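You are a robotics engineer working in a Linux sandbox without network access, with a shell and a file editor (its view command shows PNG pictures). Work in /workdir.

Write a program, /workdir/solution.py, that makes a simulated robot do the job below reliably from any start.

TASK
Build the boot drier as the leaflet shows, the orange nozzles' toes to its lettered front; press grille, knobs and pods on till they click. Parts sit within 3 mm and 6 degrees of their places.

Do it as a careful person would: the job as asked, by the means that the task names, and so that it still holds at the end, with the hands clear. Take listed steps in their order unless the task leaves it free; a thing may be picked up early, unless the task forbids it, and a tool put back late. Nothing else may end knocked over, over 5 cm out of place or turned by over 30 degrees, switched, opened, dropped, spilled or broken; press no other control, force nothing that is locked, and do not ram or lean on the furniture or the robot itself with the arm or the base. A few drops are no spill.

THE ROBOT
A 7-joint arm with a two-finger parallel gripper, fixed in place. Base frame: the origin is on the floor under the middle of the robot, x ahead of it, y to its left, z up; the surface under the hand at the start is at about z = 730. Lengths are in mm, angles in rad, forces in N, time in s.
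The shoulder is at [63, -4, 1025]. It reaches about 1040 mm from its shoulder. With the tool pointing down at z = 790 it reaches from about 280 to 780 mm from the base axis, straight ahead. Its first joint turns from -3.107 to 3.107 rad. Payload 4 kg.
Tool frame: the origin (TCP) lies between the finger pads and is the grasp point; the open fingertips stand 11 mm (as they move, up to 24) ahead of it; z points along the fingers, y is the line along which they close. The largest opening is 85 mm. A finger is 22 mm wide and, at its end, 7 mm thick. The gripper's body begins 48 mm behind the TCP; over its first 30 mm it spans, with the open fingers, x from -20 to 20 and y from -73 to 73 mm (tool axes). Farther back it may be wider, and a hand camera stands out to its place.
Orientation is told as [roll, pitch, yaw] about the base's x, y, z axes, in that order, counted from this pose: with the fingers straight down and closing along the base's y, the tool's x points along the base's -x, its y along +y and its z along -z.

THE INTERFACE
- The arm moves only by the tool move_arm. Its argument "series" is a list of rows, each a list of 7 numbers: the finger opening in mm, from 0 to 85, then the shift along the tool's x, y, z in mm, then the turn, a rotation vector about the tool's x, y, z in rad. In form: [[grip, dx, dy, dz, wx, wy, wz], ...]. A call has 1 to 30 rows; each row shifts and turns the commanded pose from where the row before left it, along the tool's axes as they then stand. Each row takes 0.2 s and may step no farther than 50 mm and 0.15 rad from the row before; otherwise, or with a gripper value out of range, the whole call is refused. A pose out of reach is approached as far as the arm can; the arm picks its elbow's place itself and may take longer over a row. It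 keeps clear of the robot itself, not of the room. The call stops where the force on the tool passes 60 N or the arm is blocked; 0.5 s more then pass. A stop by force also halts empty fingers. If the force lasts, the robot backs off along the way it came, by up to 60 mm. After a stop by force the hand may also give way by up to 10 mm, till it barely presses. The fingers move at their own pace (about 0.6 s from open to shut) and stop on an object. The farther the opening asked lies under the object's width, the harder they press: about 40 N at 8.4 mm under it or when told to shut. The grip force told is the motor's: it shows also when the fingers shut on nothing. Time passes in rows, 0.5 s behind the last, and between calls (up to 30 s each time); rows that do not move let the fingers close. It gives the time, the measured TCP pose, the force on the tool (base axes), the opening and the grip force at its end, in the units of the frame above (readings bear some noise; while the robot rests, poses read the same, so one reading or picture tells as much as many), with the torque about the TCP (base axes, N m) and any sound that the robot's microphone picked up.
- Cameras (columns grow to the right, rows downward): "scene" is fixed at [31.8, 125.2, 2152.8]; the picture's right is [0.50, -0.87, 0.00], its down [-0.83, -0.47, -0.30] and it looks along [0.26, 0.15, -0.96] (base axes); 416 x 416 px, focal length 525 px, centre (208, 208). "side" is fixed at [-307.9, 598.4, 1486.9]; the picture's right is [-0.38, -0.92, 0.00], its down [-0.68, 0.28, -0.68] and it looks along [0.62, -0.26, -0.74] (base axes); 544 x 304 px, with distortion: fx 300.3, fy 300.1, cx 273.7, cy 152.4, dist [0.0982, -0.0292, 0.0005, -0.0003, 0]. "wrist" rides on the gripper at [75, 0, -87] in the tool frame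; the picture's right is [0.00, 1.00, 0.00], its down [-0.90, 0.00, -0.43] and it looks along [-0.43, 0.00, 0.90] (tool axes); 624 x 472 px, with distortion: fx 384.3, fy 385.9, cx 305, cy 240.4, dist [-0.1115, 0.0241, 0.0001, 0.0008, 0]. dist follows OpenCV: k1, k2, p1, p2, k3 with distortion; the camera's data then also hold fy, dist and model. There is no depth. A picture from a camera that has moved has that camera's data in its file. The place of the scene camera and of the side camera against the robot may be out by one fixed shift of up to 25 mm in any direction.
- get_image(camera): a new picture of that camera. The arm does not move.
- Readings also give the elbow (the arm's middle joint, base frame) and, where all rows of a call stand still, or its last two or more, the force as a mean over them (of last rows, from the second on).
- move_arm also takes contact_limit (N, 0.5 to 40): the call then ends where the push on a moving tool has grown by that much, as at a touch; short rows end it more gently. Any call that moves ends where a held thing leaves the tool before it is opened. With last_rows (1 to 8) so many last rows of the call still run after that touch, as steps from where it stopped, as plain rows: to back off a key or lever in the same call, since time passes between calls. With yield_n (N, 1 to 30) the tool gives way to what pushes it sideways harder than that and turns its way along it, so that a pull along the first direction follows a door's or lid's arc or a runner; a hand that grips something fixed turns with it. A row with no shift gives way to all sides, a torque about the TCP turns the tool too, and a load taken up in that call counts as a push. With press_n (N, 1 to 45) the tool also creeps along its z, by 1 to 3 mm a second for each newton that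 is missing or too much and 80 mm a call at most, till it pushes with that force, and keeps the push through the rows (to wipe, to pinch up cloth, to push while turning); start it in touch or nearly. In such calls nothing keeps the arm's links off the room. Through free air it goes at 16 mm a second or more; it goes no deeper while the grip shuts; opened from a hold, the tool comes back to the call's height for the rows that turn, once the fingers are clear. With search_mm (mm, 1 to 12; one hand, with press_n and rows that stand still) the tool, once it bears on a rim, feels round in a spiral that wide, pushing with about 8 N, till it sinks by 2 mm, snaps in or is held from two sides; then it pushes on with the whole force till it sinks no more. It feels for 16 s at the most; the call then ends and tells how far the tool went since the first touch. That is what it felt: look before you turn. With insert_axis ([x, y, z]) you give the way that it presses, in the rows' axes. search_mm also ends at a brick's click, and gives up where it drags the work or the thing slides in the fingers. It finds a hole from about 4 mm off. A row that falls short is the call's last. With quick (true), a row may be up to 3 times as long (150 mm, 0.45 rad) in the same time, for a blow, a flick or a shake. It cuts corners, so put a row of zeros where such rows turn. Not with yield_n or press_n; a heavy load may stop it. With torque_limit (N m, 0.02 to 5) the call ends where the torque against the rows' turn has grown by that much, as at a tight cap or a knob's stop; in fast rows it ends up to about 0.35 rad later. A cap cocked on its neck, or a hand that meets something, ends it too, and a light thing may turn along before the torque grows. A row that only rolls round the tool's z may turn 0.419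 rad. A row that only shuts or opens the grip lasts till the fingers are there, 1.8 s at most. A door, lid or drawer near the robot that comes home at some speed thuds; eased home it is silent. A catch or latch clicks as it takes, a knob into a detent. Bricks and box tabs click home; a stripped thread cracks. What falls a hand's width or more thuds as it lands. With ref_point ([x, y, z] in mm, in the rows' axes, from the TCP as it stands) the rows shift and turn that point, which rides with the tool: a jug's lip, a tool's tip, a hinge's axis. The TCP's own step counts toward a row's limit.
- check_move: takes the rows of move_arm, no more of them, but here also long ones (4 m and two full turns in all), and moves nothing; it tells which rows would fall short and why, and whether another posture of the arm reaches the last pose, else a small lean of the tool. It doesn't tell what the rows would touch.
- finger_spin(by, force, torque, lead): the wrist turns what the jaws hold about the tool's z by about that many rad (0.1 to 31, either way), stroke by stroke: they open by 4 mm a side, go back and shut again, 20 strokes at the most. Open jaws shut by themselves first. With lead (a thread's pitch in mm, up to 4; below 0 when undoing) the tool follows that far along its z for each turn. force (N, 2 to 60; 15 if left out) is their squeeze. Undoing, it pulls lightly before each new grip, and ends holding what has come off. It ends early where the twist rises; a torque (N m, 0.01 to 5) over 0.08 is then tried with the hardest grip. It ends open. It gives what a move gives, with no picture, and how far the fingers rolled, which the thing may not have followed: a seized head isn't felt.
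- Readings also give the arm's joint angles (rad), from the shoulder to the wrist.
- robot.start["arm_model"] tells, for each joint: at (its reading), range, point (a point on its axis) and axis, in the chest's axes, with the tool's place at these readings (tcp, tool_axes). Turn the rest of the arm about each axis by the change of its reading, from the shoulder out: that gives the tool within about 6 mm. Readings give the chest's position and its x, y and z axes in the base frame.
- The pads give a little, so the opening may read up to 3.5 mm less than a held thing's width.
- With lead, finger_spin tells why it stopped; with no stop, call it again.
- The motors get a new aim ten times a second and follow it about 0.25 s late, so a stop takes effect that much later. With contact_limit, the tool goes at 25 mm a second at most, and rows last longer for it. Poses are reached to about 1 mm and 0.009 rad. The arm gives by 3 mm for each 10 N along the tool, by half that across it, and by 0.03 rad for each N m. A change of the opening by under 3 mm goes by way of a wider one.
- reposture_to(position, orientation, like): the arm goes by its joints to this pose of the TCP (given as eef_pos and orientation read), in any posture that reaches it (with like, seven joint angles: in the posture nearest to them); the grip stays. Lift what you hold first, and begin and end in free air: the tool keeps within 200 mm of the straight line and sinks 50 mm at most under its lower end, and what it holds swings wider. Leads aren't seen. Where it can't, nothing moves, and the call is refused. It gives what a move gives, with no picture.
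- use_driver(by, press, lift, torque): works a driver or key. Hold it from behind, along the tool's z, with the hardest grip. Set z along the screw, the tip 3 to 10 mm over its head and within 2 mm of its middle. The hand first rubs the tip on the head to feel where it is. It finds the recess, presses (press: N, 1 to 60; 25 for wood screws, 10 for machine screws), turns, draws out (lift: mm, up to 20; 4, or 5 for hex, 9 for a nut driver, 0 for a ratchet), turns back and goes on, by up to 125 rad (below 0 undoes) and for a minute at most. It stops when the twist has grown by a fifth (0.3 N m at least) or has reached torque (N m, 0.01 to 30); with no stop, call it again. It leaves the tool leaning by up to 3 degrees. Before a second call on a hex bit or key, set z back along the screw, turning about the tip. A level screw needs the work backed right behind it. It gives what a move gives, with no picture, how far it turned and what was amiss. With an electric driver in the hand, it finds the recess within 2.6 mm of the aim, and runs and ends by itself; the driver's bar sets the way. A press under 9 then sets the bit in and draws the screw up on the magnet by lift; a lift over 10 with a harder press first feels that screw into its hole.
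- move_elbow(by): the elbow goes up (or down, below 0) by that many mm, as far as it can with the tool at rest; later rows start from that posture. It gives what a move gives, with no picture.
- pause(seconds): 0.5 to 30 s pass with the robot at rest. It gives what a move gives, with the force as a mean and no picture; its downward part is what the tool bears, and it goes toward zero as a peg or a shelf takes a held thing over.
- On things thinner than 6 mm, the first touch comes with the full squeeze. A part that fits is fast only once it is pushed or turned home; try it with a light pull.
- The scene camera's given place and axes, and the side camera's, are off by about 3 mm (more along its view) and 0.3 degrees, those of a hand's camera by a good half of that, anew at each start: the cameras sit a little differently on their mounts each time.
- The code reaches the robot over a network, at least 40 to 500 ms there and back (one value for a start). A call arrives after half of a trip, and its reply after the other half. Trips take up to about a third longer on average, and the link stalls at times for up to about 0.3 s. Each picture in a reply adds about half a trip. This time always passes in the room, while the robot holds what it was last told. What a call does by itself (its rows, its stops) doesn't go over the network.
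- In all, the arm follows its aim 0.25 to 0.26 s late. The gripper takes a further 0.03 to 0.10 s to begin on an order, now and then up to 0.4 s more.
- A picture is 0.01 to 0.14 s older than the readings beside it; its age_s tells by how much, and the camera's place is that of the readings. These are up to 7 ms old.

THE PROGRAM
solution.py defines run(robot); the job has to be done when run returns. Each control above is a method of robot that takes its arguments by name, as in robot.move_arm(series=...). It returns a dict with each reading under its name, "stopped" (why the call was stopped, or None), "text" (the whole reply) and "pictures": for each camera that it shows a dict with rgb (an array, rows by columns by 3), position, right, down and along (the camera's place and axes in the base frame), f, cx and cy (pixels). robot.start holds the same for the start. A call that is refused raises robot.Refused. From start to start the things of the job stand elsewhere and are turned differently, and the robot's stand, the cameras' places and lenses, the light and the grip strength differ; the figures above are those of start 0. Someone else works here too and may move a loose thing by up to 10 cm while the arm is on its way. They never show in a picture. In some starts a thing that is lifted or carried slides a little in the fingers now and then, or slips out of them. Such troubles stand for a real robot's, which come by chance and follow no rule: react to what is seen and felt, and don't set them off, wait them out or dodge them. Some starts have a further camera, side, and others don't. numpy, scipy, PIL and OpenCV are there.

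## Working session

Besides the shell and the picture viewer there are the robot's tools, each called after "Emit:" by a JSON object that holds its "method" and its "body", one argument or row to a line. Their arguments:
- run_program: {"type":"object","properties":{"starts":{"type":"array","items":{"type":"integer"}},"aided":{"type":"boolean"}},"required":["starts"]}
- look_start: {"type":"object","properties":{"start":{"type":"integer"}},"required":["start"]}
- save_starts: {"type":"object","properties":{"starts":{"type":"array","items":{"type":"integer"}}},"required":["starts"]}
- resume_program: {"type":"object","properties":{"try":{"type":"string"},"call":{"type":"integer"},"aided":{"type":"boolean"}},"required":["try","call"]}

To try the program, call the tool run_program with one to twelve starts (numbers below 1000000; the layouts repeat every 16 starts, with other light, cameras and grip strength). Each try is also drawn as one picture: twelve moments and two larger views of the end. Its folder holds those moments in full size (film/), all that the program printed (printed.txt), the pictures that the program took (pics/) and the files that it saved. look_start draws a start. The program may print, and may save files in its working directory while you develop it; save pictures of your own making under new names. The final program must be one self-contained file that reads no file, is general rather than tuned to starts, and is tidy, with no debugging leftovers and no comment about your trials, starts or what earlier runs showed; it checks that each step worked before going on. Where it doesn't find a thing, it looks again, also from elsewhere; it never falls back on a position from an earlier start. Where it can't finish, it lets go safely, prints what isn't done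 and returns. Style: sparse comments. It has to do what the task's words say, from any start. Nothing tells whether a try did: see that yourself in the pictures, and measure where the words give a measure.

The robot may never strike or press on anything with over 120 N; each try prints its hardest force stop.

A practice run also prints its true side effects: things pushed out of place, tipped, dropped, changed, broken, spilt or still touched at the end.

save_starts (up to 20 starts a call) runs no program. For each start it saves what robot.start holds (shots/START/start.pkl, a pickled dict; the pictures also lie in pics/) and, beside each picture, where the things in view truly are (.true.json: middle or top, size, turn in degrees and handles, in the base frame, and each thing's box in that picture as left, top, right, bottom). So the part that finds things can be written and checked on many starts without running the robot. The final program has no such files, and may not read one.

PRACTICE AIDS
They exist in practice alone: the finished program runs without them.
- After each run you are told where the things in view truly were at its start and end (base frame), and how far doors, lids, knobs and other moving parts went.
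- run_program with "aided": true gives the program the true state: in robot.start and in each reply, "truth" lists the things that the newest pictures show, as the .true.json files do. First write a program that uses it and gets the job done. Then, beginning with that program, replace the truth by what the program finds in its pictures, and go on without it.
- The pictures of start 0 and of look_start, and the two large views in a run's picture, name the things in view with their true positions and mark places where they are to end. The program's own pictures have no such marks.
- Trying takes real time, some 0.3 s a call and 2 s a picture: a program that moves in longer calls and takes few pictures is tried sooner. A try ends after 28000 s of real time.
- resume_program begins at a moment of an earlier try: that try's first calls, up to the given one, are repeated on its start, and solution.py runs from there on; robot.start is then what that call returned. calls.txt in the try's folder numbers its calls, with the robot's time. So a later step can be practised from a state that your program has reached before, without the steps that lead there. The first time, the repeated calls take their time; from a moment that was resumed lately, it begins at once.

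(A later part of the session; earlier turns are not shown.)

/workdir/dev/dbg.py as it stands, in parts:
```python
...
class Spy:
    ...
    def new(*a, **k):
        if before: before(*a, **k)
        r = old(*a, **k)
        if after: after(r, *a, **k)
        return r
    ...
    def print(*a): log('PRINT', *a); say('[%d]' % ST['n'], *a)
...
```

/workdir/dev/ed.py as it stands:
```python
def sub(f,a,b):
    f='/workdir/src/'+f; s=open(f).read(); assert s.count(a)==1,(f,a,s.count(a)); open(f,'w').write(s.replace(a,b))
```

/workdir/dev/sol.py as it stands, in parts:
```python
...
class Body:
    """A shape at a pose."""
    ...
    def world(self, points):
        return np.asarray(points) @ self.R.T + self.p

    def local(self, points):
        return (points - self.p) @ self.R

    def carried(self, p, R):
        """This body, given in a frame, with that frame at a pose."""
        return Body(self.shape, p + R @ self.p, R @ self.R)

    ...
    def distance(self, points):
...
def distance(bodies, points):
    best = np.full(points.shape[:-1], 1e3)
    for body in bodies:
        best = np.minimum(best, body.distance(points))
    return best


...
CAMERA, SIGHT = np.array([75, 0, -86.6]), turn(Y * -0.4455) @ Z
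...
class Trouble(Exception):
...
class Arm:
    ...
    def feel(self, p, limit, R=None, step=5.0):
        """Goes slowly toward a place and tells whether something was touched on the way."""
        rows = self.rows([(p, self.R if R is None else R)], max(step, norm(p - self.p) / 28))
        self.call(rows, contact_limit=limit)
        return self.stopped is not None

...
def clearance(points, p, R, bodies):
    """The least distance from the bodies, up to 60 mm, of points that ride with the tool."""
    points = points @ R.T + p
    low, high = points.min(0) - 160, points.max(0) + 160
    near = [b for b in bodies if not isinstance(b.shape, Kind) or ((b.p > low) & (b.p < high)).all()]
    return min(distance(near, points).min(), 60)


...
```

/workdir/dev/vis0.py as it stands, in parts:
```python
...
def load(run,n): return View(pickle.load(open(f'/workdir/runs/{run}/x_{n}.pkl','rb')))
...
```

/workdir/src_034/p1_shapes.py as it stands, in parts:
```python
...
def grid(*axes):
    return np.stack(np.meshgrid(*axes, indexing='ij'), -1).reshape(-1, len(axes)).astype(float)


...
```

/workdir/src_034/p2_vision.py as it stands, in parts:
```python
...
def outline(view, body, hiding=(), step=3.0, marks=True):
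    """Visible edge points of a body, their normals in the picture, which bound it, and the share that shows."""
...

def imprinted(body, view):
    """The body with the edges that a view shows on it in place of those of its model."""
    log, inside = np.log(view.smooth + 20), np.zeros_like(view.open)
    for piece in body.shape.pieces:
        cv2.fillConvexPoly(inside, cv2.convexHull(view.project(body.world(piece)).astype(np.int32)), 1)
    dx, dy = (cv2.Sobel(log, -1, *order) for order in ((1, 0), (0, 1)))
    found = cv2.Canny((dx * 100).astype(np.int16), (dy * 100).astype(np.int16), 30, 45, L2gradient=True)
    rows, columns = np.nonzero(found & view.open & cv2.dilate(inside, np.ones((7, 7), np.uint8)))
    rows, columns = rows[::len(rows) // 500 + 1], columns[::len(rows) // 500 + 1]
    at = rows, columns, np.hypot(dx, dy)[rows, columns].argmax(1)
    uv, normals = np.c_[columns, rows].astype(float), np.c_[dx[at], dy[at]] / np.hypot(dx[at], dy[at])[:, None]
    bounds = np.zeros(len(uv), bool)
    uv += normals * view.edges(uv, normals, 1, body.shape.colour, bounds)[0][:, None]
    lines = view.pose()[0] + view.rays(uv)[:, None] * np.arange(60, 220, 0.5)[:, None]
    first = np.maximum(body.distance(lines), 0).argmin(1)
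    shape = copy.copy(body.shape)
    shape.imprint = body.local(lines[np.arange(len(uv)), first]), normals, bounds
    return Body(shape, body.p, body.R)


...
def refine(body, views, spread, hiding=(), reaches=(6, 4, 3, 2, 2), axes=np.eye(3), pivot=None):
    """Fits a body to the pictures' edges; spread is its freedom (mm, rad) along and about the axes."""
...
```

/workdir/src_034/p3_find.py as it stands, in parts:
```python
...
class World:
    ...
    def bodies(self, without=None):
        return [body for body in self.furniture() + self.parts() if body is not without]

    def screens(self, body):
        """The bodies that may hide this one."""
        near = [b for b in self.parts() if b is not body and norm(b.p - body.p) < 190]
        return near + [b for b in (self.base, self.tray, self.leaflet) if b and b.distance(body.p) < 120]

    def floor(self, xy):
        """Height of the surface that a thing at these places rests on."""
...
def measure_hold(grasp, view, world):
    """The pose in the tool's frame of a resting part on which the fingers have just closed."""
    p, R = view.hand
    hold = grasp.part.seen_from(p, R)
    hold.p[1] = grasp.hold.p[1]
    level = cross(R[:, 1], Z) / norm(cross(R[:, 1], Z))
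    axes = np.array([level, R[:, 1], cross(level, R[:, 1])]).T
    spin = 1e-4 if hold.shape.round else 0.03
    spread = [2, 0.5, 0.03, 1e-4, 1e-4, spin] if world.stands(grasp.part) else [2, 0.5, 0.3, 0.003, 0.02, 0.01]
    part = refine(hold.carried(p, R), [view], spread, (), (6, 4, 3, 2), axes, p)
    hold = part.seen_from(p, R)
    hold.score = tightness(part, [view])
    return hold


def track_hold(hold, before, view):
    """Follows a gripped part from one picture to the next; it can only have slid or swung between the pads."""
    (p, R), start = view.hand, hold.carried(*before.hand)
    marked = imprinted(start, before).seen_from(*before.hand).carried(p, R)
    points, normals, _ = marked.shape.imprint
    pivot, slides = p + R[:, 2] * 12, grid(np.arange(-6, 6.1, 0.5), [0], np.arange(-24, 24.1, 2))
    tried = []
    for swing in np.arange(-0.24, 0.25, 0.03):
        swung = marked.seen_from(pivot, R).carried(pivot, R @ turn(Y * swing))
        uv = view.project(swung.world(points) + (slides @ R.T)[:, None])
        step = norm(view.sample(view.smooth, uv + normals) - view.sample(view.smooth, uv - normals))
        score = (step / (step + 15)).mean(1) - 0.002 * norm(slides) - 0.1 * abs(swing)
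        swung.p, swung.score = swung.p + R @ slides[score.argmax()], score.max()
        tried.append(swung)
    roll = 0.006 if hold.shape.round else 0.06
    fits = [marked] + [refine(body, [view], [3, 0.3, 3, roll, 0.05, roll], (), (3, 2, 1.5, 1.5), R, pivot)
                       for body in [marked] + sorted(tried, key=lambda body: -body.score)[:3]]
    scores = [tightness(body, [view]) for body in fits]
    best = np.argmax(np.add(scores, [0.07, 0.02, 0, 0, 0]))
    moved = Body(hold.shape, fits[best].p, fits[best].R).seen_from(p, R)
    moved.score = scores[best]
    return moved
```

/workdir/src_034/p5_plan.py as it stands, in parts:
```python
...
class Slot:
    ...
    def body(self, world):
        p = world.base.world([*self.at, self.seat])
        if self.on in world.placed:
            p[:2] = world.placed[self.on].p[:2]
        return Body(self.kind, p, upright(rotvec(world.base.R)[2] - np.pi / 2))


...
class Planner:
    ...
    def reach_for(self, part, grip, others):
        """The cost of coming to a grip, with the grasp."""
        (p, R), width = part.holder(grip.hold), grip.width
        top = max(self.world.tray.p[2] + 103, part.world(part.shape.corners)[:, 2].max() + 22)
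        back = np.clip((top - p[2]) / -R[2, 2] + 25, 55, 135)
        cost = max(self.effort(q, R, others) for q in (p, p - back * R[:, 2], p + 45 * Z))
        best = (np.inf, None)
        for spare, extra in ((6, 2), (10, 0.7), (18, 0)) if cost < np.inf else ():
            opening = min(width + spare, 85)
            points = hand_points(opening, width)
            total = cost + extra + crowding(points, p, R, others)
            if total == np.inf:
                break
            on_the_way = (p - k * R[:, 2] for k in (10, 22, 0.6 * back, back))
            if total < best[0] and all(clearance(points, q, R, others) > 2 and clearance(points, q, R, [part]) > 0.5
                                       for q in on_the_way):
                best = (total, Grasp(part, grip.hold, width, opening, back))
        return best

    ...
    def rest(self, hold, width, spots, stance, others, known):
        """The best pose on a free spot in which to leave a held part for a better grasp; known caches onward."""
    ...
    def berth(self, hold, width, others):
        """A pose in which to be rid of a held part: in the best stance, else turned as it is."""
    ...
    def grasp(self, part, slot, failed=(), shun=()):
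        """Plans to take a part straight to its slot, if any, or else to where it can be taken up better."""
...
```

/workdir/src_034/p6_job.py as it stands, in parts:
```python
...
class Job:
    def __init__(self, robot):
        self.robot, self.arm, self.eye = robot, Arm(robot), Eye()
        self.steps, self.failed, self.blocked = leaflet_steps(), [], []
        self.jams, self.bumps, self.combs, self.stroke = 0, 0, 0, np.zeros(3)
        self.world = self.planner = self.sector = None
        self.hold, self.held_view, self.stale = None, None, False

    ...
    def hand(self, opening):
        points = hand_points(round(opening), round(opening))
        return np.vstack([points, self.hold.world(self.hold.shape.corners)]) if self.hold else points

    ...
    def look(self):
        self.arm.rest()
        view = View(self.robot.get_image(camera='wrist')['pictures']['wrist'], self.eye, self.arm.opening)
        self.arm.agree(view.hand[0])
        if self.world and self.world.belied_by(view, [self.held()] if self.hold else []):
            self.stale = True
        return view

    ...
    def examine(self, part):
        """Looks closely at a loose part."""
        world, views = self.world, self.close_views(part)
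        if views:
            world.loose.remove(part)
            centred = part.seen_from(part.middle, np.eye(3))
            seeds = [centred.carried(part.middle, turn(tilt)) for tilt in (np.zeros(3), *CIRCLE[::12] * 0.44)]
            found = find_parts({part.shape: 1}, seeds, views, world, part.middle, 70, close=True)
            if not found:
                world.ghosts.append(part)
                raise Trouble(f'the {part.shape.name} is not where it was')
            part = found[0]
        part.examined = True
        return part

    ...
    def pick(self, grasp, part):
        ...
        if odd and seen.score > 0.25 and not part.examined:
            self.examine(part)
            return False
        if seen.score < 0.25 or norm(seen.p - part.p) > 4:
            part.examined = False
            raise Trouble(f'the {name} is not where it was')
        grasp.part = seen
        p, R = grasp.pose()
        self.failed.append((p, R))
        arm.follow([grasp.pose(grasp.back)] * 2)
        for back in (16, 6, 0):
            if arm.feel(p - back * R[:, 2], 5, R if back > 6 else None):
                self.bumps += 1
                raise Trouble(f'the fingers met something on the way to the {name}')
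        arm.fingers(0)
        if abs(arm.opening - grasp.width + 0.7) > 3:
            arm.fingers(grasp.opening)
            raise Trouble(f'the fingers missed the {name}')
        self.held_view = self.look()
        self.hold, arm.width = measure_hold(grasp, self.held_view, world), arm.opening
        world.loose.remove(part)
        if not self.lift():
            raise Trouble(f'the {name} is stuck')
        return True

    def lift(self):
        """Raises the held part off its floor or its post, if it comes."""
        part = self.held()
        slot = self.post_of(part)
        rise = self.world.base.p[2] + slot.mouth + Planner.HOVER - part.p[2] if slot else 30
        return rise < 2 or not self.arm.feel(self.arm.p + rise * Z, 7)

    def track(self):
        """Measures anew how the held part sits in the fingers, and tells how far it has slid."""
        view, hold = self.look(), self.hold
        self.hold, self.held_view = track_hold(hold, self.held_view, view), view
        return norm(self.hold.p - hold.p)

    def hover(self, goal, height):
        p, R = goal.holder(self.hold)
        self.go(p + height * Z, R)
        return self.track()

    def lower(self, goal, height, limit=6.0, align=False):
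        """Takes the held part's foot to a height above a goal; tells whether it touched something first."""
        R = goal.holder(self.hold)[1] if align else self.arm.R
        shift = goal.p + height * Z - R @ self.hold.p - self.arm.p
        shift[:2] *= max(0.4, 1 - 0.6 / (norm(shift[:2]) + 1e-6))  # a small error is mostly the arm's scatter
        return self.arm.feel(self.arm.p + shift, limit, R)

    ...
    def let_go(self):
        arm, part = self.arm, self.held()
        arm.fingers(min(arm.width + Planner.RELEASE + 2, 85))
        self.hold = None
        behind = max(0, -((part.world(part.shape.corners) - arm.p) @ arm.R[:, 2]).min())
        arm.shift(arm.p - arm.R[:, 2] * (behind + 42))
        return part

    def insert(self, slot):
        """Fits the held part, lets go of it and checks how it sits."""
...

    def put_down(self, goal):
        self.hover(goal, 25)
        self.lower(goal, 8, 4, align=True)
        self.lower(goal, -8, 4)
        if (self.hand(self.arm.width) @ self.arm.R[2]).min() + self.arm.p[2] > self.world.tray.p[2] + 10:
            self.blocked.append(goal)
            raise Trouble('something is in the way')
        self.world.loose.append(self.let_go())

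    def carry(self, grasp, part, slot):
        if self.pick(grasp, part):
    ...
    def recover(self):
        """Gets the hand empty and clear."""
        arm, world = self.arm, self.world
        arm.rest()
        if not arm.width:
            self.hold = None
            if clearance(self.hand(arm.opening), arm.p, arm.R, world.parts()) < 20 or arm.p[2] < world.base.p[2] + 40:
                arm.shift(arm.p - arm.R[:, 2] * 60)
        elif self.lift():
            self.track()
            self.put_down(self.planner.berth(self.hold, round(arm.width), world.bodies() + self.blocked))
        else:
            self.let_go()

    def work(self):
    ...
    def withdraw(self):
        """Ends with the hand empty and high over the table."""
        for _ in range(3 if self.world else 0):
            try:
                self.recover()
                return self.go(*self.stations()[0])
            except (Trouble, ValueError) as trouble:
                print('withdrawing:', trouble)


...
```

View /workdir/v/a.png

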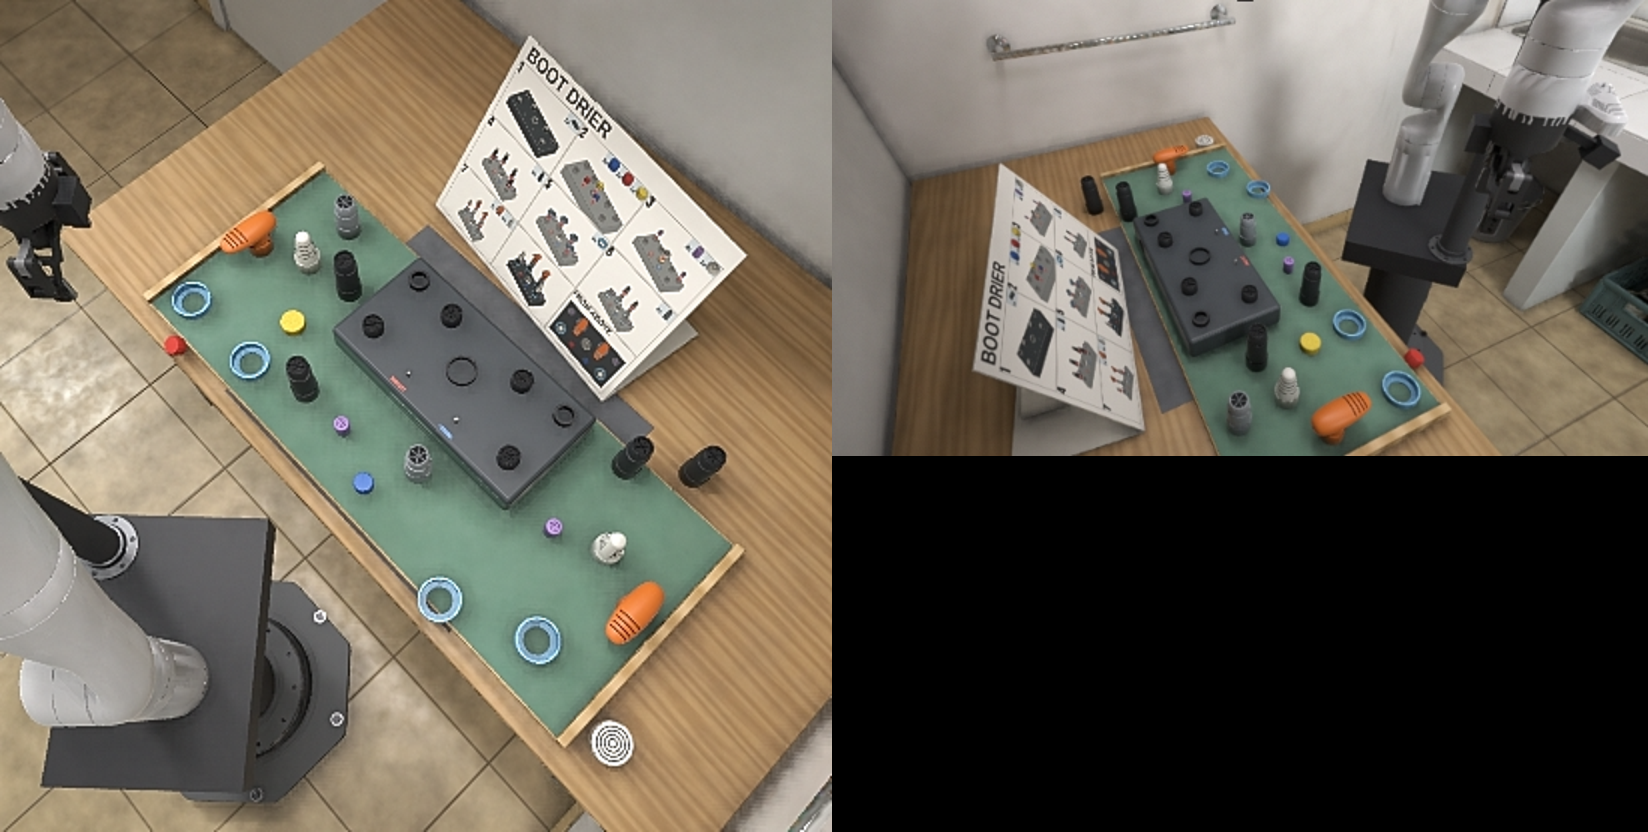

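```bash
cd /workdir; python - <<'E'
from PIL import Image,ImageDraw
import glob,os,json
ds=[f'shots/{i}' for i in range(16)]+['runs/032_start48','runs/014_start32']
im=Image.new('RGB',(6*280,3*280))
for i,d in enumerate(ds):
    f=d+'/pics/000_scene.png'
    if not os.path.exists(f): print('no',d); continue
    t=Image.open(f).convert('RGB').resize((280,280)); j=json.load(open(f[:-3]+'json')); ImageDraw.Draw(t).text((3,3),d+str([round(v) for v in j['position']]),fill=(255,255,0)); im.paste(t,(280*(i%6),280*(i//6)))
im.save('v/a.png')
E
python - <<'E'
import pickle,glob,numpy as np
for d in sorted(glob.glob('/workdir/runs/0[13][2345]_start*')):
    try: q=pickle.load(open(d+'/q.pkl','rb'))
    except Exception: continue
    if q.ndim==2: print(d[-12:], int(d.split('start')[-1])%16, 'q1 range',q[:,1].min().round(2),q[:,1].max().round(2))
E
```

```text
no runs/014_start32
/034_start60 12 q1 range -0.81 1.09
/034_start61 13 q1 range 0.16 1.94
/034_start62 14 q1 range -1.09 0.92
/034_start63 15 q1 range -1.07 1.38
/034_start64 0 q1 range -0.31 1.83
/034_start65 1 q1 range 0.06 1.98
/034_start66 2 q1 range -0.28 1.66
/034_start67 3 q1 range -1.48 0.96
/034_start68 4 q1 range -0.04 1.96
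/034_start69 5 q1 range -1.75 1.25
/034_start70 6 q1 range -0.16 1.77
/034_start71 7 q1 range -0.44 1.9
```

View /workdir/v/a.png

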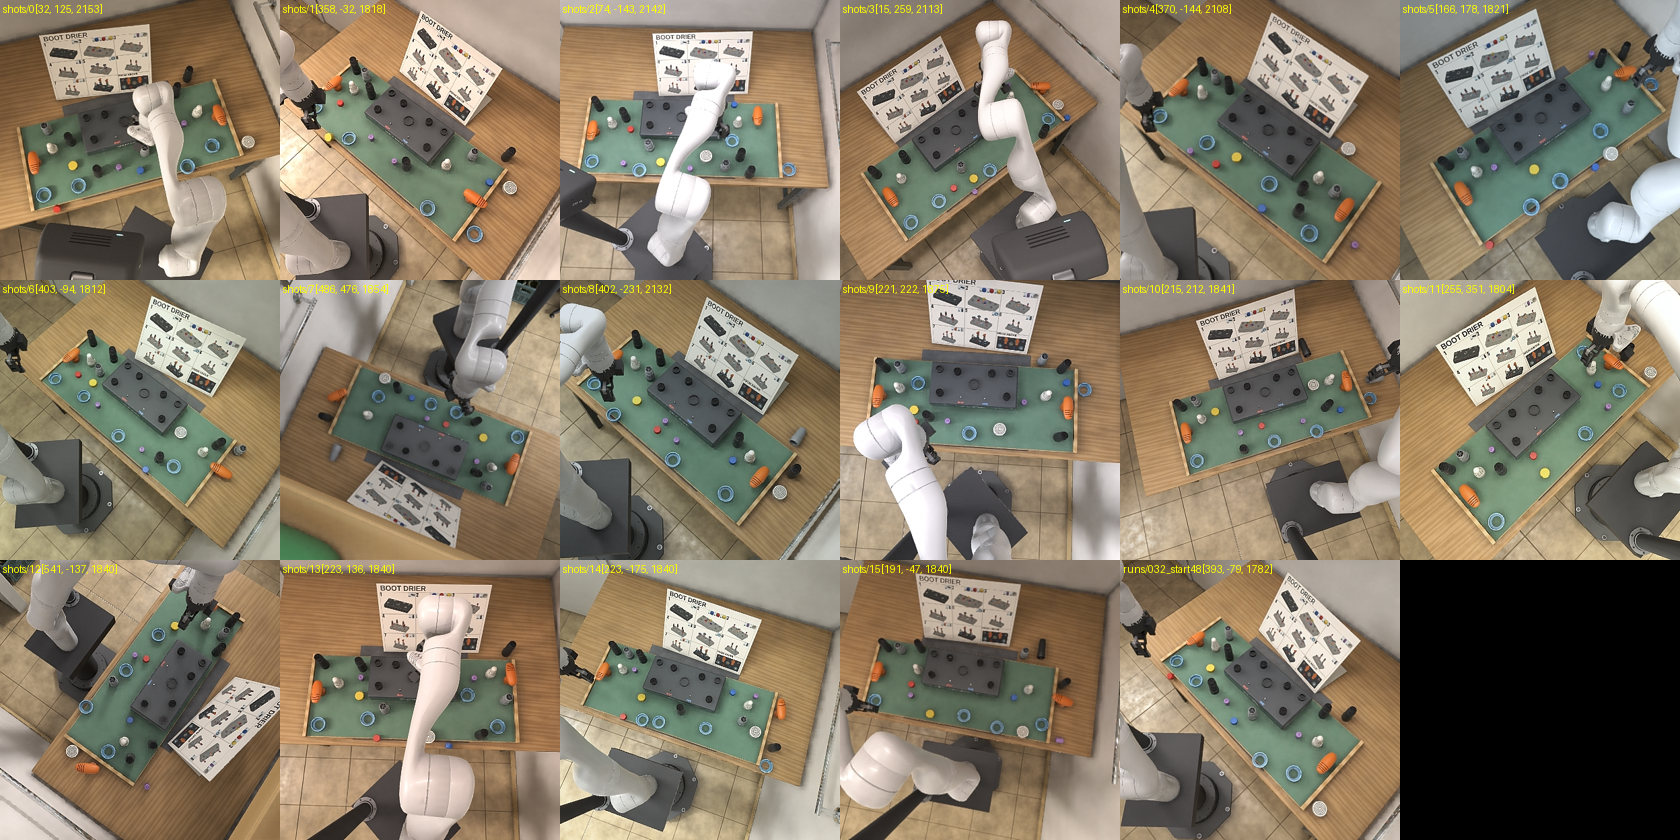

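```bash
cd /workdir; python - <<'E'
import pickle,glob,numpy as np
import matplotlib; matplotlib.use('Agg'); import matplotlib.pyplot as plt
fig,ax=plt.subplots(1,3,figsize=(18,7))
for d in sorted(glob.glob('/workdir/runs/0*_start*')):
    try: q=pickle.load(open(d+'/q.pkl','rb'))
    except Exception: continue
    if q.ndim!=2 or q.shape[1]<17: continue
    m=q[:,9]>40
    e=q[m,8:11]; c='b' if 'start64' not in d else 'g'
    ax[0].scatter(e[:,0],e[:,1],c=e[:,2],s=6,vmin=1250,vmax=1450); ax[1].scatter(e[:,0],e[:,2],c=c,s=4)
    az=np.arctan2(q[m,12]+4,q[m,11]-63); ax[2].scatter(az,np.arctan2(e[:,1]+4,e[:,0]-63),c=c,s=4)
    if 'start64' in d:
        b=q[np.isin(q[:,0],[97,135,174,212,255,290,326,361])]
        ax[0].scatter(b[:,8],b[:,9],c='r',marker='x'); ax[1].scatter(b[:,8],b[:,10],c='r',marker='x'); ax[2].scatter(np.arctan2(b[:,12]+4,b[:,11]-63),np.arctan2(b[:,9]+4,b[:,8]-63),c='r',marker='x')
ax[0].set_aspect(1); ax[2].grid(); plt.tight_layout(); plt.savefig('v/a.png',dpi=80)
E
```

```text
Traceback (most recent call last):
  File "<stdin>", line 2, in <module>
ModuleNotFoundError: No module named 'matplotlib'
```

View /workdir/v/a.png

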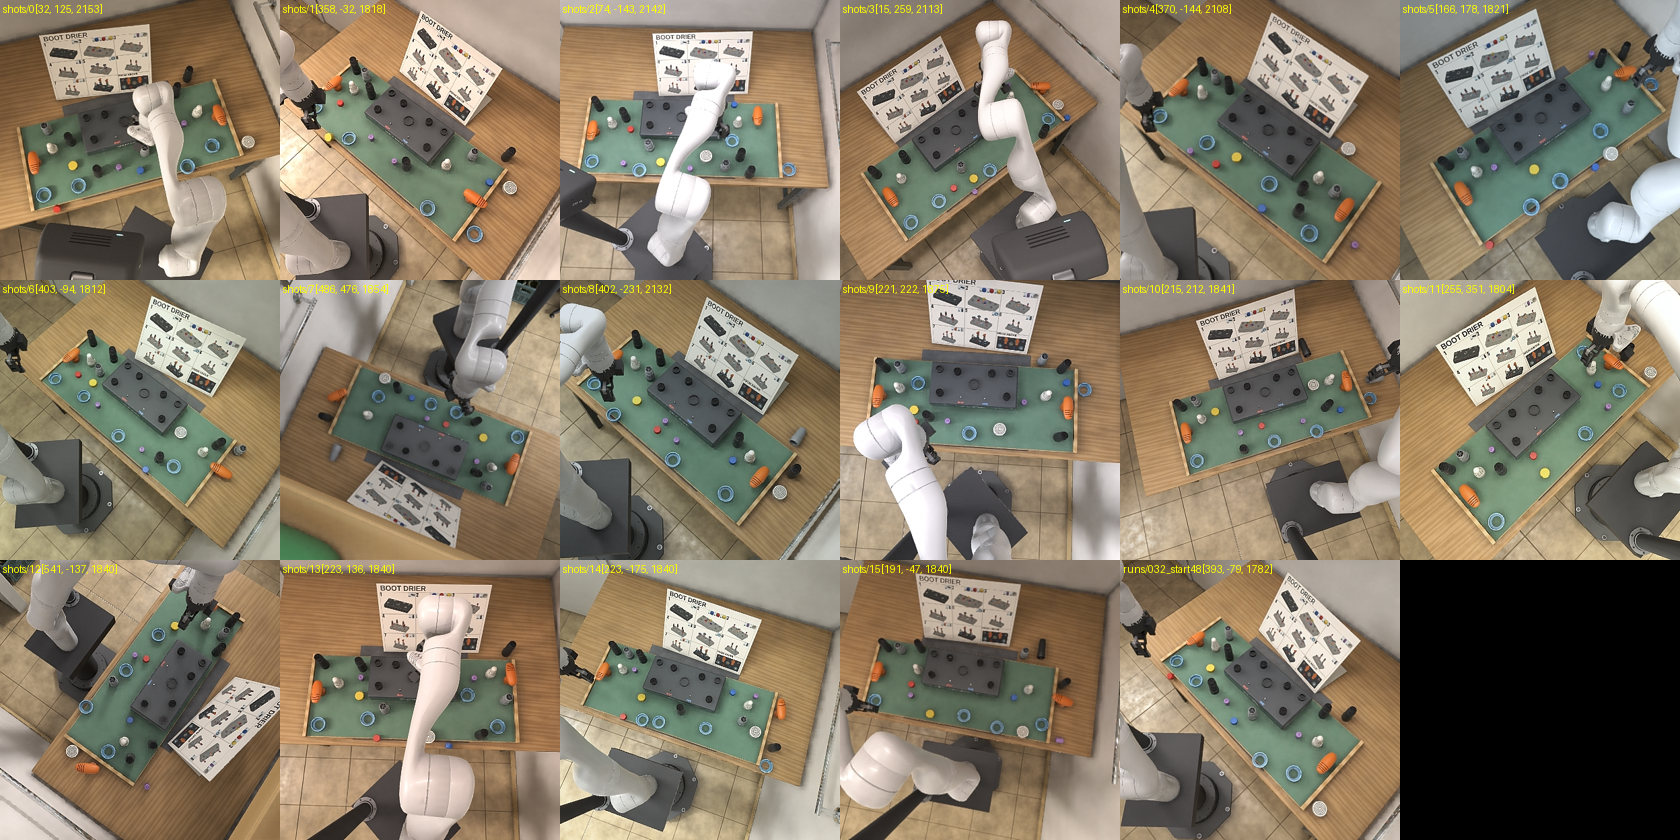

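```bash
cd /workdir; python - <<'E'
import pickle,glob,numpy as np,cv2
im=np.full((700,1500,3),255,np.uint8)
def P(k,x,y): 
    return [(int(150+x*1.0),int(600-y*1.3)),(int(650+x*1.0),int(650-(y-1150)*2)),(int(1050+(x-1)*330),int(650-(y-0.5)*330))][k]
for x in range(-100,301,100):
    for k,(a,b) in enumerate([(0,400),(1150,1450)]): cv2.line(im,P(k,x,a),P(k,x,b),(200,200,200)); cv2.putText(im,str(x),P(k,x,a),0,.4,(0,0,0))
for y in range(0,401,100): cv2.line(im,P(0,-100,y),P(0,300,y),(200,200,200)); cv2.putText(im,str(y),P(0,-140,y),0,.4,(0,0,0))
for y in range(1150,1451,100): cv2.line(im,P(1,-100,y),P(1,300,y),(200,200,200)); cv2.putText(im,str(y),P(1,-140,y),0,.4,(0,0,0))
for v in np.arange(1,2.21,.2): cv2.line(im,P(2,v,.5),P(2,v,2.2),(200,200,200)); cv2.line(im,P(2,1,v),P(2,2.2,v),(200,200,200)); cv2.putText(im,'%.1f'%v,P(2,v,.45),0,.4,(0,0,0)); cv2.putText(im,'%.1f'%v,P(2,2.22,v),0,.4,(0,0,0))
for d in sorted(glob.glob('/workdir/runs/0*_start*')):
    try: q=pickle.load(open(d+'/q.pkl','rb'))
    except Exception: continue
    if q.ndim!=2 or q.shape[1]<17: continue
    for r in q[q[:,9]>40]:
        bad='start64' in d and r[0] in [97,135,174,212,255,290,326,361]
        c=(0,0,255) if bad else (0,160,0) if 'start64' in d else (255,100,0)
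        az=np.arctan2(r[12]+4,r[11]-63)
        for k,(x,y) in enumerate([(r[8],r[9]),(r[8],r[10]),(az,np.arctan2(r[9]+4,r[8]-63))]):
            if k<2 or az>1: cv2.circle(im,P(k,x,y),5 if bad else 1,c,-1)
cv2.imwrite('v/a.png',im)
E
```

```text
(no output)
```

View /workdir/v/a.png

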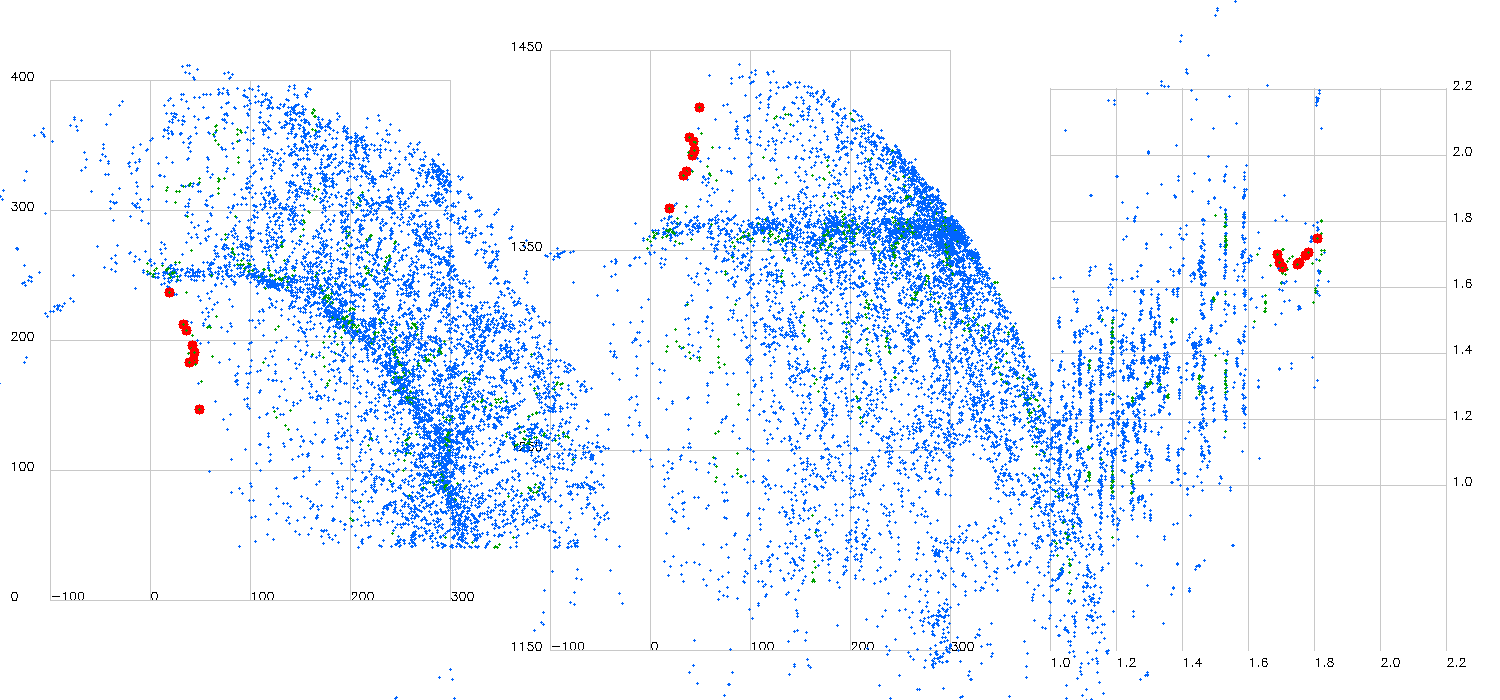

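```bash
cd /workdir
grep -n -B8 -A12 "missed the pod" runs/034_start60/log.txt | cut -c1-200; grep -n -B6 -A8 "STALE" runs/034_start65/log.txt | cut -c1-200; cat dev/ed.py; grep -n -A12 "== grille" runs/034_start71/log.txt | cut -c1-200
```

```text
28-89 154s  track d [ 0.  0. -0.] rot [-0. -0. -0.] sc0.79
29-93 160s    . {'contact_limit': 6.0} [550.1, 95.2, 832.8] F [0.3, -0.2, 0.5] op 34.4  stopped in row 3: the force on the tool changed by as much as was asked; the commanded pose now lies on the ro 
30-93 160s  low [ 0.3  0.1 15.4] [ 0.1  0.9 13.3] [ 1.   0.4 11.2] [0.5 0.1 0.2]! lean0.3
31-93 160s  home True [0.5 0.1 0.2] 
32-97 164s  placed vs held [ 0.46 -0.1  -0.18] vs seat [ 0.98 -0.03  0.  ] sc0.82 
33-97 164s == left pod
34-97 164s  plan pod p[349.2 115.7 742.4] lean0.0 yaw-0.0 sc0.70 tilt0 beta0 op 40 roll3.0 
35-100 170s  sight d [ 0.1 -0.2 -0. ] sc0.63
36:106 181s PRINT left pod: the fingers missed the pod
37-108 184s  SURVEY
38-138 234s  base 10 views as is d [0. 0. 0.] yaw 0.00 sc0.57
39-138 234s  base 10 views fit d [0.1 0.1 0. ] yaw -0.00 sc0.58
40-138 234s  onpost filter 10 views d [ 0.   0.2 -1.5] lean0.7 misfit0.52 sc1.00
41-138 234s  onpost left pod 10 views d [-0.4 -0.2 -0.7] lean1.7 misfit0.38 sc0.00
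42-138 234s  onpost right pod 10 views d [-0.1 -1.7 -1.2] lean1.1 misfit0.74 sc0.00
43-138 234s stock 17 of 17 ['pod p[425.9 110.9 742.4] lean0.0 yaw0.0 sc0.63']
44-138 234s == left pod
45-148 264s  examine pod p[425.9 110.9 742.4] lean0.0 yaw0.0 sc0.63 -> pod p[424.9 110.9 742.4] lean0.0 yaw0.0 sc0.75
46-148 264s  plan pod p[424.9 110.9 742.4] lean0.0 yaw0.0 sc0.75 tilt0 beta0 op 40 roll2.6 
47-152 276s  sight d [ 0.5 -0.  -0. ] sc0.55
48-159 287s  hold [-2.26  0.01 40.41] vs plan [-2.26  0.01 -0.87] vs seen [-0.69  0.03 -0.  ] rot [-0.1 -0.4 -0. ] sc0.70
148-393 659s  track d [-0.  0.  0.] rot [-0. -0.  0.] sc0.83
149-401 669s  low [ 0.6 -0.3 76.8] [-0.7 -0.2 72.1] [ 0.7  0.2 71.6] [ 0.9  0.3 57.8] [-0.  -0.2 56.1] [-0.4 -0.1 53.2] [-0.2 -0.1 49.8] [ 0.9 -0.4 -0.4] lean0.1
150-401 669s  home True [ 0.9 -0.4 -0.4] 
151-405 673s  placed vs held [-0.21  0.54  0.43] vs seat [0.68 0.18 0.  ] sc0.79 
152-405 673s == left extension
153-405 673s  plan extension p[606.4 328.  742.1] lean0.0 yaw-0.0 sc0.85 tilt0 beta0 op 52.6 roll4.2 
154:408 679s  STALE
155-408 679s  sight d [-0.2 -0.   0. ] sc0.00
156-408 679s PRINT left extension: the extension is not where it was
157-409 680s  SURVEY
158-439 719s  onpost rear left cup 10 views d [0.3 0.4 0.3] lean1.3 misfit0.21 sc0.96
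159-439 719s  onpost rear right cup 10 views d [-1.2  1.   0.5] lean1.2 misfit0.52 sc0.98
160-439 719s  onpost front left cup 10 views d [-0.6  0.7  0.7] lean1.2 misfit0.33 sc0.98
161-439 719s  onpost front right cup 10 views d [0.4 0.  0.4] lean1.1 misfit0.23 sc0.98
162-439 719s  onpost left extension 10 views d [ 0.8  1.9 12.9] lean0.7 misfit4.34 sc0.17
def sub(f,a,b):
    f='/workdir/src/'+f; s=open(f).read(); assert s.count(a)==1,(f,a,s.count(a)); open(f,'w').write(s.replace(a,b))
53:141 202s == grille
54-151 227s  examine grille p[508.6  86.5 742.2] lean0.0 yaw-0.0 sc0.96 -> grille p[508.9  86.3 742.1] lean0.0 yaw-1.2 sc0.91
55-151 227s  plan grille p[508.9  86.3 742.1] lean0.0 yaw-1.2 sc0.91 tilt0 beta0 op 70 roll1.1 
56-152 230s    MOVE_ELBOW [0.3, 0.429, 0.648, 2.227, -1.119, 0.771, -2.271] None
57-155 236s  sight d [0.1 0.3 0. ] sc0.94
58-162 246s  hold [ 0.13  0.02 26.84] vs plan [0.13 0.02 0.24] vs seen [ 0.24  0.35 -0.  ] rot [-0.2 -0.1  0.2] sc0.78
59-163 248s  low route (36, 870)
60-167 258s  track d [ 0.  0. -0.] rot [ 0. -0.  0.] sc0.97
61-171 263s    . {'contact_limit': 6.0} [463.3, 455.4, 823.5] F [-4.0, -2.7, 3.0] op 50.5 snap stopped in row 5: the force on the tool changed by as much as was asked; the commanded pose now lies on t
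62-171 263s  low [-0.2 -0.3 24.2] [-0.3 -0.1 22.3] [-0.  -0.4 19.9] [ 0.5 -0.9 -0.7]! lean0.2
63-171 263s  home True [ 0.5 -0.9 -0.7] snap
64-175 267s  placed vs held [-0.51  0.52  0.67] vs seat [ 0.01 -0.41  0.  ] sc0.94 
65-175 267s == rear left riser
```

View /workdir/runs/034_start71/film.png

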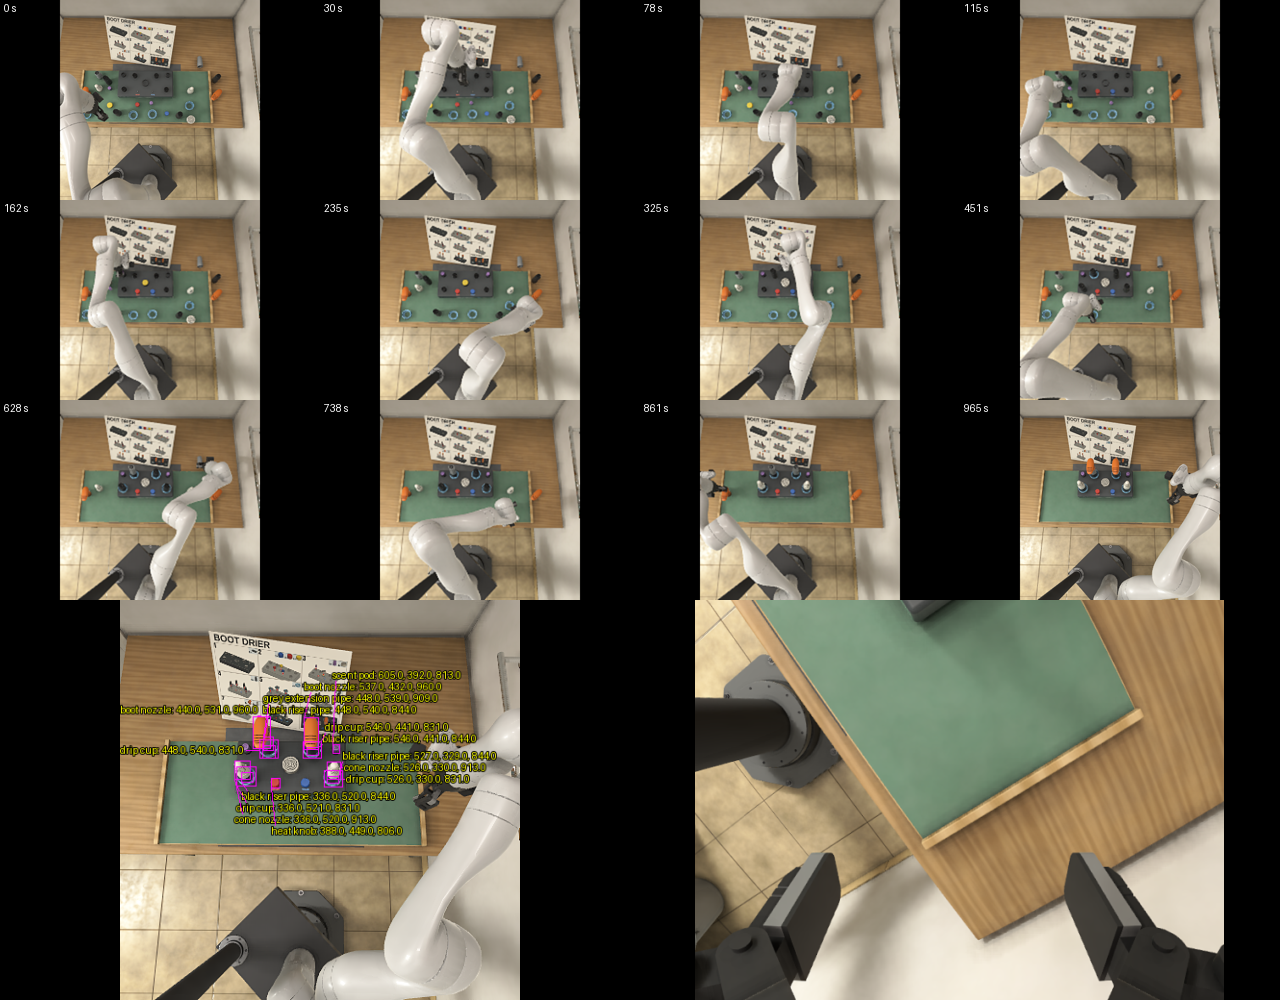

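```bash
cd /workdir; python - <<'E'
import sys; sys.path.insert(0,'dev')
from ed import sub
# camera's sight of the grip
sub('p5_plan.py',"""        best = (np.inf, None)
        for spare, extra in ((6, 2), (10, 0.7), (18, 0)) if cost < np.inf else ():
""","""        best = (np.inf, None)
        if cost < np.inf:  # the camera should see the part, before and in the grip
            sight = np.linspace(grip.hold.middle, [CAMERA, CAMERA - back * Z], 12)[2:].reshape(-1, 3)
            cost += np.clip(2 - clearance(sight, p, R, others) / 3, 0, 4)
        for spare, extra in ((6, 2), (10, 0.7), (18, 0)) if cost < np.inf else ():
""")
sub('p2_vision.py','''def imprinted(body, view):
    """The body with the edges that a view shows on it in place of those of its model."""
    log, inside''','''def edges_on(body, view):
    """The edges that a view shows on a body, in the form of its outline."""
    log, inside''')
sub('p2_vision.py','''    first = np.maximum(body.distance(lines), 0).argmin(1)
    shape = copy.copy(body.shape)
    shape.imprint = body.local(lines[np.arange(len(uv)), first]), normals, bounds
    return Body(shape, body.p, body.R)
''','''    return lines[np.arange(len(uv)), np.maximum(body.distance(lines), 0).argmin(1)], normals, bounds


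def imprinted(body, view, hiding):
    """The body with its edges fixed to it: those that a view shows, or those of its model if it is partly hidden."""
    *model, share = outline(view, body)
    points, normals, bounds = edges_on(body, view) if outline(view, body, hiding)[3] > 0.8 * share else model
    shape = copy.copy(body.shape)
    shape.imprint = body.local(points), normals, bounds
    return Body(shape, body.p, body.R)
''')
sub('p3_find.py',"def track_hold(hold, before, view):","def track_hold(hold, before, view, world):")
sub('p3_find.py',"imprinted(start, before).seen","imprinted(start, before, world.screens(start)).seen")
sub('p3_find.py',"""    part = refine(hold.carried(p, R), [view], spread, (), (6, 4, 3, 2), axes, p)
""","""    part = refine(hold.carried(p, R), [view], spread, world.screens(grasp.part), (6, 4, 3, 2), axes, p)
""")
sub('p6_job.py',"track_hold(hold, self.held_view, view), view","track_hold(hold, self.held_view, view, self.world), view")
sub('p6_job.py',"""        self.held_view = self.look()
        self.hold, arm.width = measure_hold(grasp, self.held_view, world), arm.opening
        world.loose.remove(part)
""","""        world.loose.remove(part)
        arm.rest()
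        self.held_view, self.berths = self.look(), []
        self.hold, arm.width = measure_hold(grasp, self.held_view, world), arm.opening
""".replace("        arm.rest()\n",""))
sub('p6_job.py',"self.steps, self.failed, self.blocked = ","self.steps, self.failed, self.berths = ")
sub('p6_job.py',"""    def put_down(self, goal):
        self.hover(goal, 25)
        self.lower(goal, 8, 4, align=True)
        self.lower(goal, -8, 4)
        if (self.hand(self.arm.width) @ self.arm.R[2]).min() + self.arm.p[2] > self.world.tray.p[2] + 10:
            self.blocked.append(goal)
            raise Trouble('something is in the way')
""",'''    def put_down(self, goal):
        """Leaves the held part on the tray; if it stops short in a second place too, it just hangs lower than seen."""
        self.berths.append(goal)
        self.hover(goal, 25)
        self.lower(goal, 8, 4, align=True)
        self.lower(goal, -8, 4)
        gap = (self.hand(self.arm.width) @ self.arm.R[2]).min() + self.arm.p[2] - self.world.tray.p[2]
        if gap > 10 and len(self.berths) < 2:
            raise Trouble('something is in the way')
''')
sub('p6_job.py',"""        elif self.lift():
            self.track()
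            self.put_down(self.planner.berth(self.hold, round(arm.width), world.bodies() + self.blocked))
        else:
            self.let_go()
""","""        elif len(self.berths) < 4 and self.lift():
            self.track()
            self.put_down(self.planner.berth(self.hold, round(arm.width), world.bodies() + self.berths))
        else:
            arm.feel(np.r_[arm.p[:2], world.floor(arm.p)], 4)
            self.let_go()
""")
sub('p6_job.py',"for _ in range(3 if self.world else 0):","for _ in range(6 if self.world else 0):")
sub('p6_job.py',"""        self.failed.append((p, R))
""","""        self.failed.append((p, R))
        if self.stale and len(self.failed) == 1:
            raise Trouble('some other part has been moved')
""")
E
grep -n "track_hold\|imprinted" dev/*.py | grep -v "sol.py\|final_032" | head
```

```text
dev/dbg.py:50:wrapm(G, 'track_hold', lambda r, h, *a: log(' track d', (r.p - h.p).round(2), 'rot', np.degrees(rotvec(r.R @ h.R.T)).round(1), 'sc%.2f' % r.score))
dev/t27.py:8:        t0=time.time(); m=track_hold(h,a,b); T=truehold(A,k),truehold(B,k)
dev/t28.py:16:        m=imprinted(h,a); ims.append(label(dr(a,m.world(m.shape.imprint[0])),str(A['n']))); m=m.seen_from(*a.hand).carried(*b.hand); ims.append(label(dr(b,m.world(m.shape.imprint[0])),str(B['n'])))
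dev/t29.py:6:  p,R=b.hand; m=imprinted(h.carried(*a.hand),a).seen_from(*a.hand).carried(p,R); pivot=p+R[:,2]*12
```

```bash
cd /workdir; diff -r src_034 src
```

```text
diff -r src_034/p2_vision.py src/p2_vision.py
191,192c191,192
< def imprinted(body, view):
<     """The body with the edges that a view shows on it in place of those of its model."""
---
> def edges_on(body, view):
>     """The edges that a view shows on a body, in the form of its outline."""
205c205,211
<     first = np.maximum(body.distance(lines), 0).argmin(1)
---
>     return lines[np.arange(len(uv)), np.maximum(body.distance(lines), 0).argmin(1)], normals, bounds
> 
> 
> def imprinted(body, view, hiding):
>     """The body with its edges fixed to it: those that a view shows, or those of its model if it is partly hidden."""
>     *model, share = outline(view, body)
>     points, normals, bounds = edges_on(body, view) if outline(view, body, hiding)[3] > 0.8 * share else model
207c213
<     shape.imprint = body.local(lines[np.arange(len(uv)), first]), normals, bounds
---
>     shape.imprint = body.local(points), normals, bounds
diff -r src_034/p3_find.py src/p3_find.py
366c366
<     part = refine(hold.carried(p, R), [view], spread, (), (6, 4, 3, 2), axes, p)
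---
>     part = refine(hold.carried(p, R), [view], spread, world.screens(grasp.part), (6, 4, 3, 2), axes, p)
372c372
< def track_hold(hold, before, view):
---
> def track_hold(hold, before, view, world):
375c375
<     marked = imprinted(start, before).seen_from(*before.hand).carried(p, R)
---
>     marked = imprinted(start, before, world.screens(start)).seen_from(*before.hand).carried(p, R)
diff -r src_034/p5_plan.py src/p5_plan.py
118a119,121
>         if cost < np.inf:  # the camera should see the part, before and in the grip
>             sight = np.linspace(grip.hold.middle, [CAMERA, CAMERA - back * Z], 12)[2:].reshape(-1, 3)
>             cost += np.clip(2 - clearance(sight, p, R, others) / 3, 0, 4)
diff -r src_034/p6_job.py src/p6_job.py
8c8
<         self.steps, self.failed, self.blocked = leaflet_steps(), [], []
---
>         self.steps, self.failed, self.berths = leaflet_steps(), [], []
267a268,269
>         if self.stale and len(self.failed) == 1:
>             raise Trouble('some other part has been moved')
277,278d278
<         self.held_view = self.look()
<         self.hold, arm.width = measure_hold(grasp, self.held_view, world), arm.opening
279a280,281
>         self.held_view, self.berths = self.look(), []
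>         self.hold, arm.width = measure_hold(grasp, self.held_view, world), arm.opening
294c296
<         self.hold, self.held_view = track_hold(hold, self.held_view, view), view
---
>         self.hold, self.held_view = track_hold(hold, self.held_view, view, self.world), view
373a376,377
>         """Leaves the held part on the tray; if it stops short in a second place too, it just hangs lower than seen."""
>         self.berths.append(goal)
377,378c381,382
<         if (self.hand(self.arm.width) @ self.arm.R[2]).min() + self.arm.p[2] > self.world.tray.p[2] + 10:
<             self.blocked.append(goal)
---
>         gap = (self.hand(self.arm.width) @ self.arm.R[2]).min() + self.arm.p[2] - self.world.tray.p[2]
>         if gap > 10 and len(self.berths) < 2:
410c414
<         elif self.lift():
---
>         elif len(self.berths) < 4 and self.lift():
412c416
<             self.put_down(self.planner.berth(self.hold, round(arm.width), world.bodies() + self.blocked))
---
>             self.put_down(self.planner.berth(self.hold, round(arm.width), world.bodies() + self.berths))
413a418
>             arm.feel(np.r_[arm.p[:2], world.floor(arm.p)], 4)
440c445
<         for _ in range(3 if self.world else 0):
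---
>         for _ in range(6 if self.world else 0):
```

```bash
cd /workdir; cat dev/t31.py; cat dev/nominal.py; cat dev/build.py; cat dev/x_drop.py; nproc
```

```text
from h import *
class Rb: pass
def mkarm(s):
    r=Rb(); r.start=pickle.load(open(f'../shots/{s%16}/start.pkl','rb')); return Arm(r)
def replay(r,n):
    x=r.by[n]
    if not hasattr(r,'w'):
        V=[r.view(y) for y in r.rec[:10]]; r.w=World(V,find_tray(V),mb(x['base'],BASE))
    w=r.w; w.base=mb(x['base'],BASE)
    steps=leaflet_steps(); w.loose=[mb(d) for d in x['loose']]; w.placed={s:mb(x['placed'][s.label]) for s in steps if s.label in x['placed']}
    arm=mkarm(int(r.dir.split('start')[-1])); arm.p,arm.R=x['hand']; arm.roll=arm.posture(arm.p,arm.R)[3]
    return w,arm,Planner(arm,w),steps
from sim import *
for L in range(int(sys.argv[1]),16,2):
    w=mkworld(L); arm=mkarm(L); pl=Planner(arm,w); steps=leaflet_steps(); notes=[]; t=time.time()
    for slot in steps:
        parts=sorted([p for p in w.loose if p.shape is slot.kind],key=lambda p:(not w.stands(p),norm(p.p-w.base.p))); plans=[]
        for p in parts:
            plans.append((*pl.grasp(p,slot),p))
            if plans[-1][0]<9: break
        c,g,p=min(plans,key=lambda x:x[0])
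        if g is None or not g.direct or c>6:
            ok,out,p=solve_part(w,pl,slot,p,steps); notes.append((slot.label,out))
        w.loose.remove(p); w.placed[slot]=slot.body(w)
    print(L,'%.0fs'%(time.time()-t),notes,flush=True)
import glob,sys
src='\n\n\n'.join(open(f).read().strip('\n') for f in sorted(glob.glob('/workdir/src/p[0-9]*.py')))+'\n'
if 'final' not in sys.argv: src+=open('/workdir/dev/dbg.py').read()
for a in sys.argv[1:]:
    if a.endswith('.py'): src+=open(a).read()
open('/workdir/solution.py','w').write(src)
compile(src,'s','exec'); print(len(src.splitlines()),'lines')

# ---- DEV: let go of some parts on the way, to exercise the recovery
DROP = dict(n=6)
_hover, _follow = Job.hover, Arm.follow
def _hover2(job, goal, height):
    if 'rng' not in DROP:
        DROP['rng'] = np.random.default_rng(int(job.robot.start['pictures']['scene']['rgb'].sum()))
        DROP['slots'] = [job.steps[i] for i in DROP['rng'].choice(20, DROP['n'], replace=False)]
    slot = job.todo()[0]
    if slot in DROP['slots'] and norm(goal.p - slot.body(job.world).p) < 1:
        DROP['slots'].remove(slot); DROP['now'] = True
    return _hover(job, goal, height)
def _follow2(arm, poses, step=48.0):
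    if DROP.pop('now', False):
        rows = arm.rows(poses, step)[:30]; k = int(DROP['rng'].integers(3, max(len(rows) - 3, 4)))
        for row in rows[k:]: row[0] = min(85.0, arm.width + 25)
        arm.grip, arm.width = rows[-1][0], None
        arm.call(rows[:k + 4]); log(' DEV DROP row', k, 'of', len(rows), arm.p.round())
        raise Trouble('dev drop')
    return _follow(arm, poses, step)
Job.hover, Arm.follow = _hover2, _follow2
2
```

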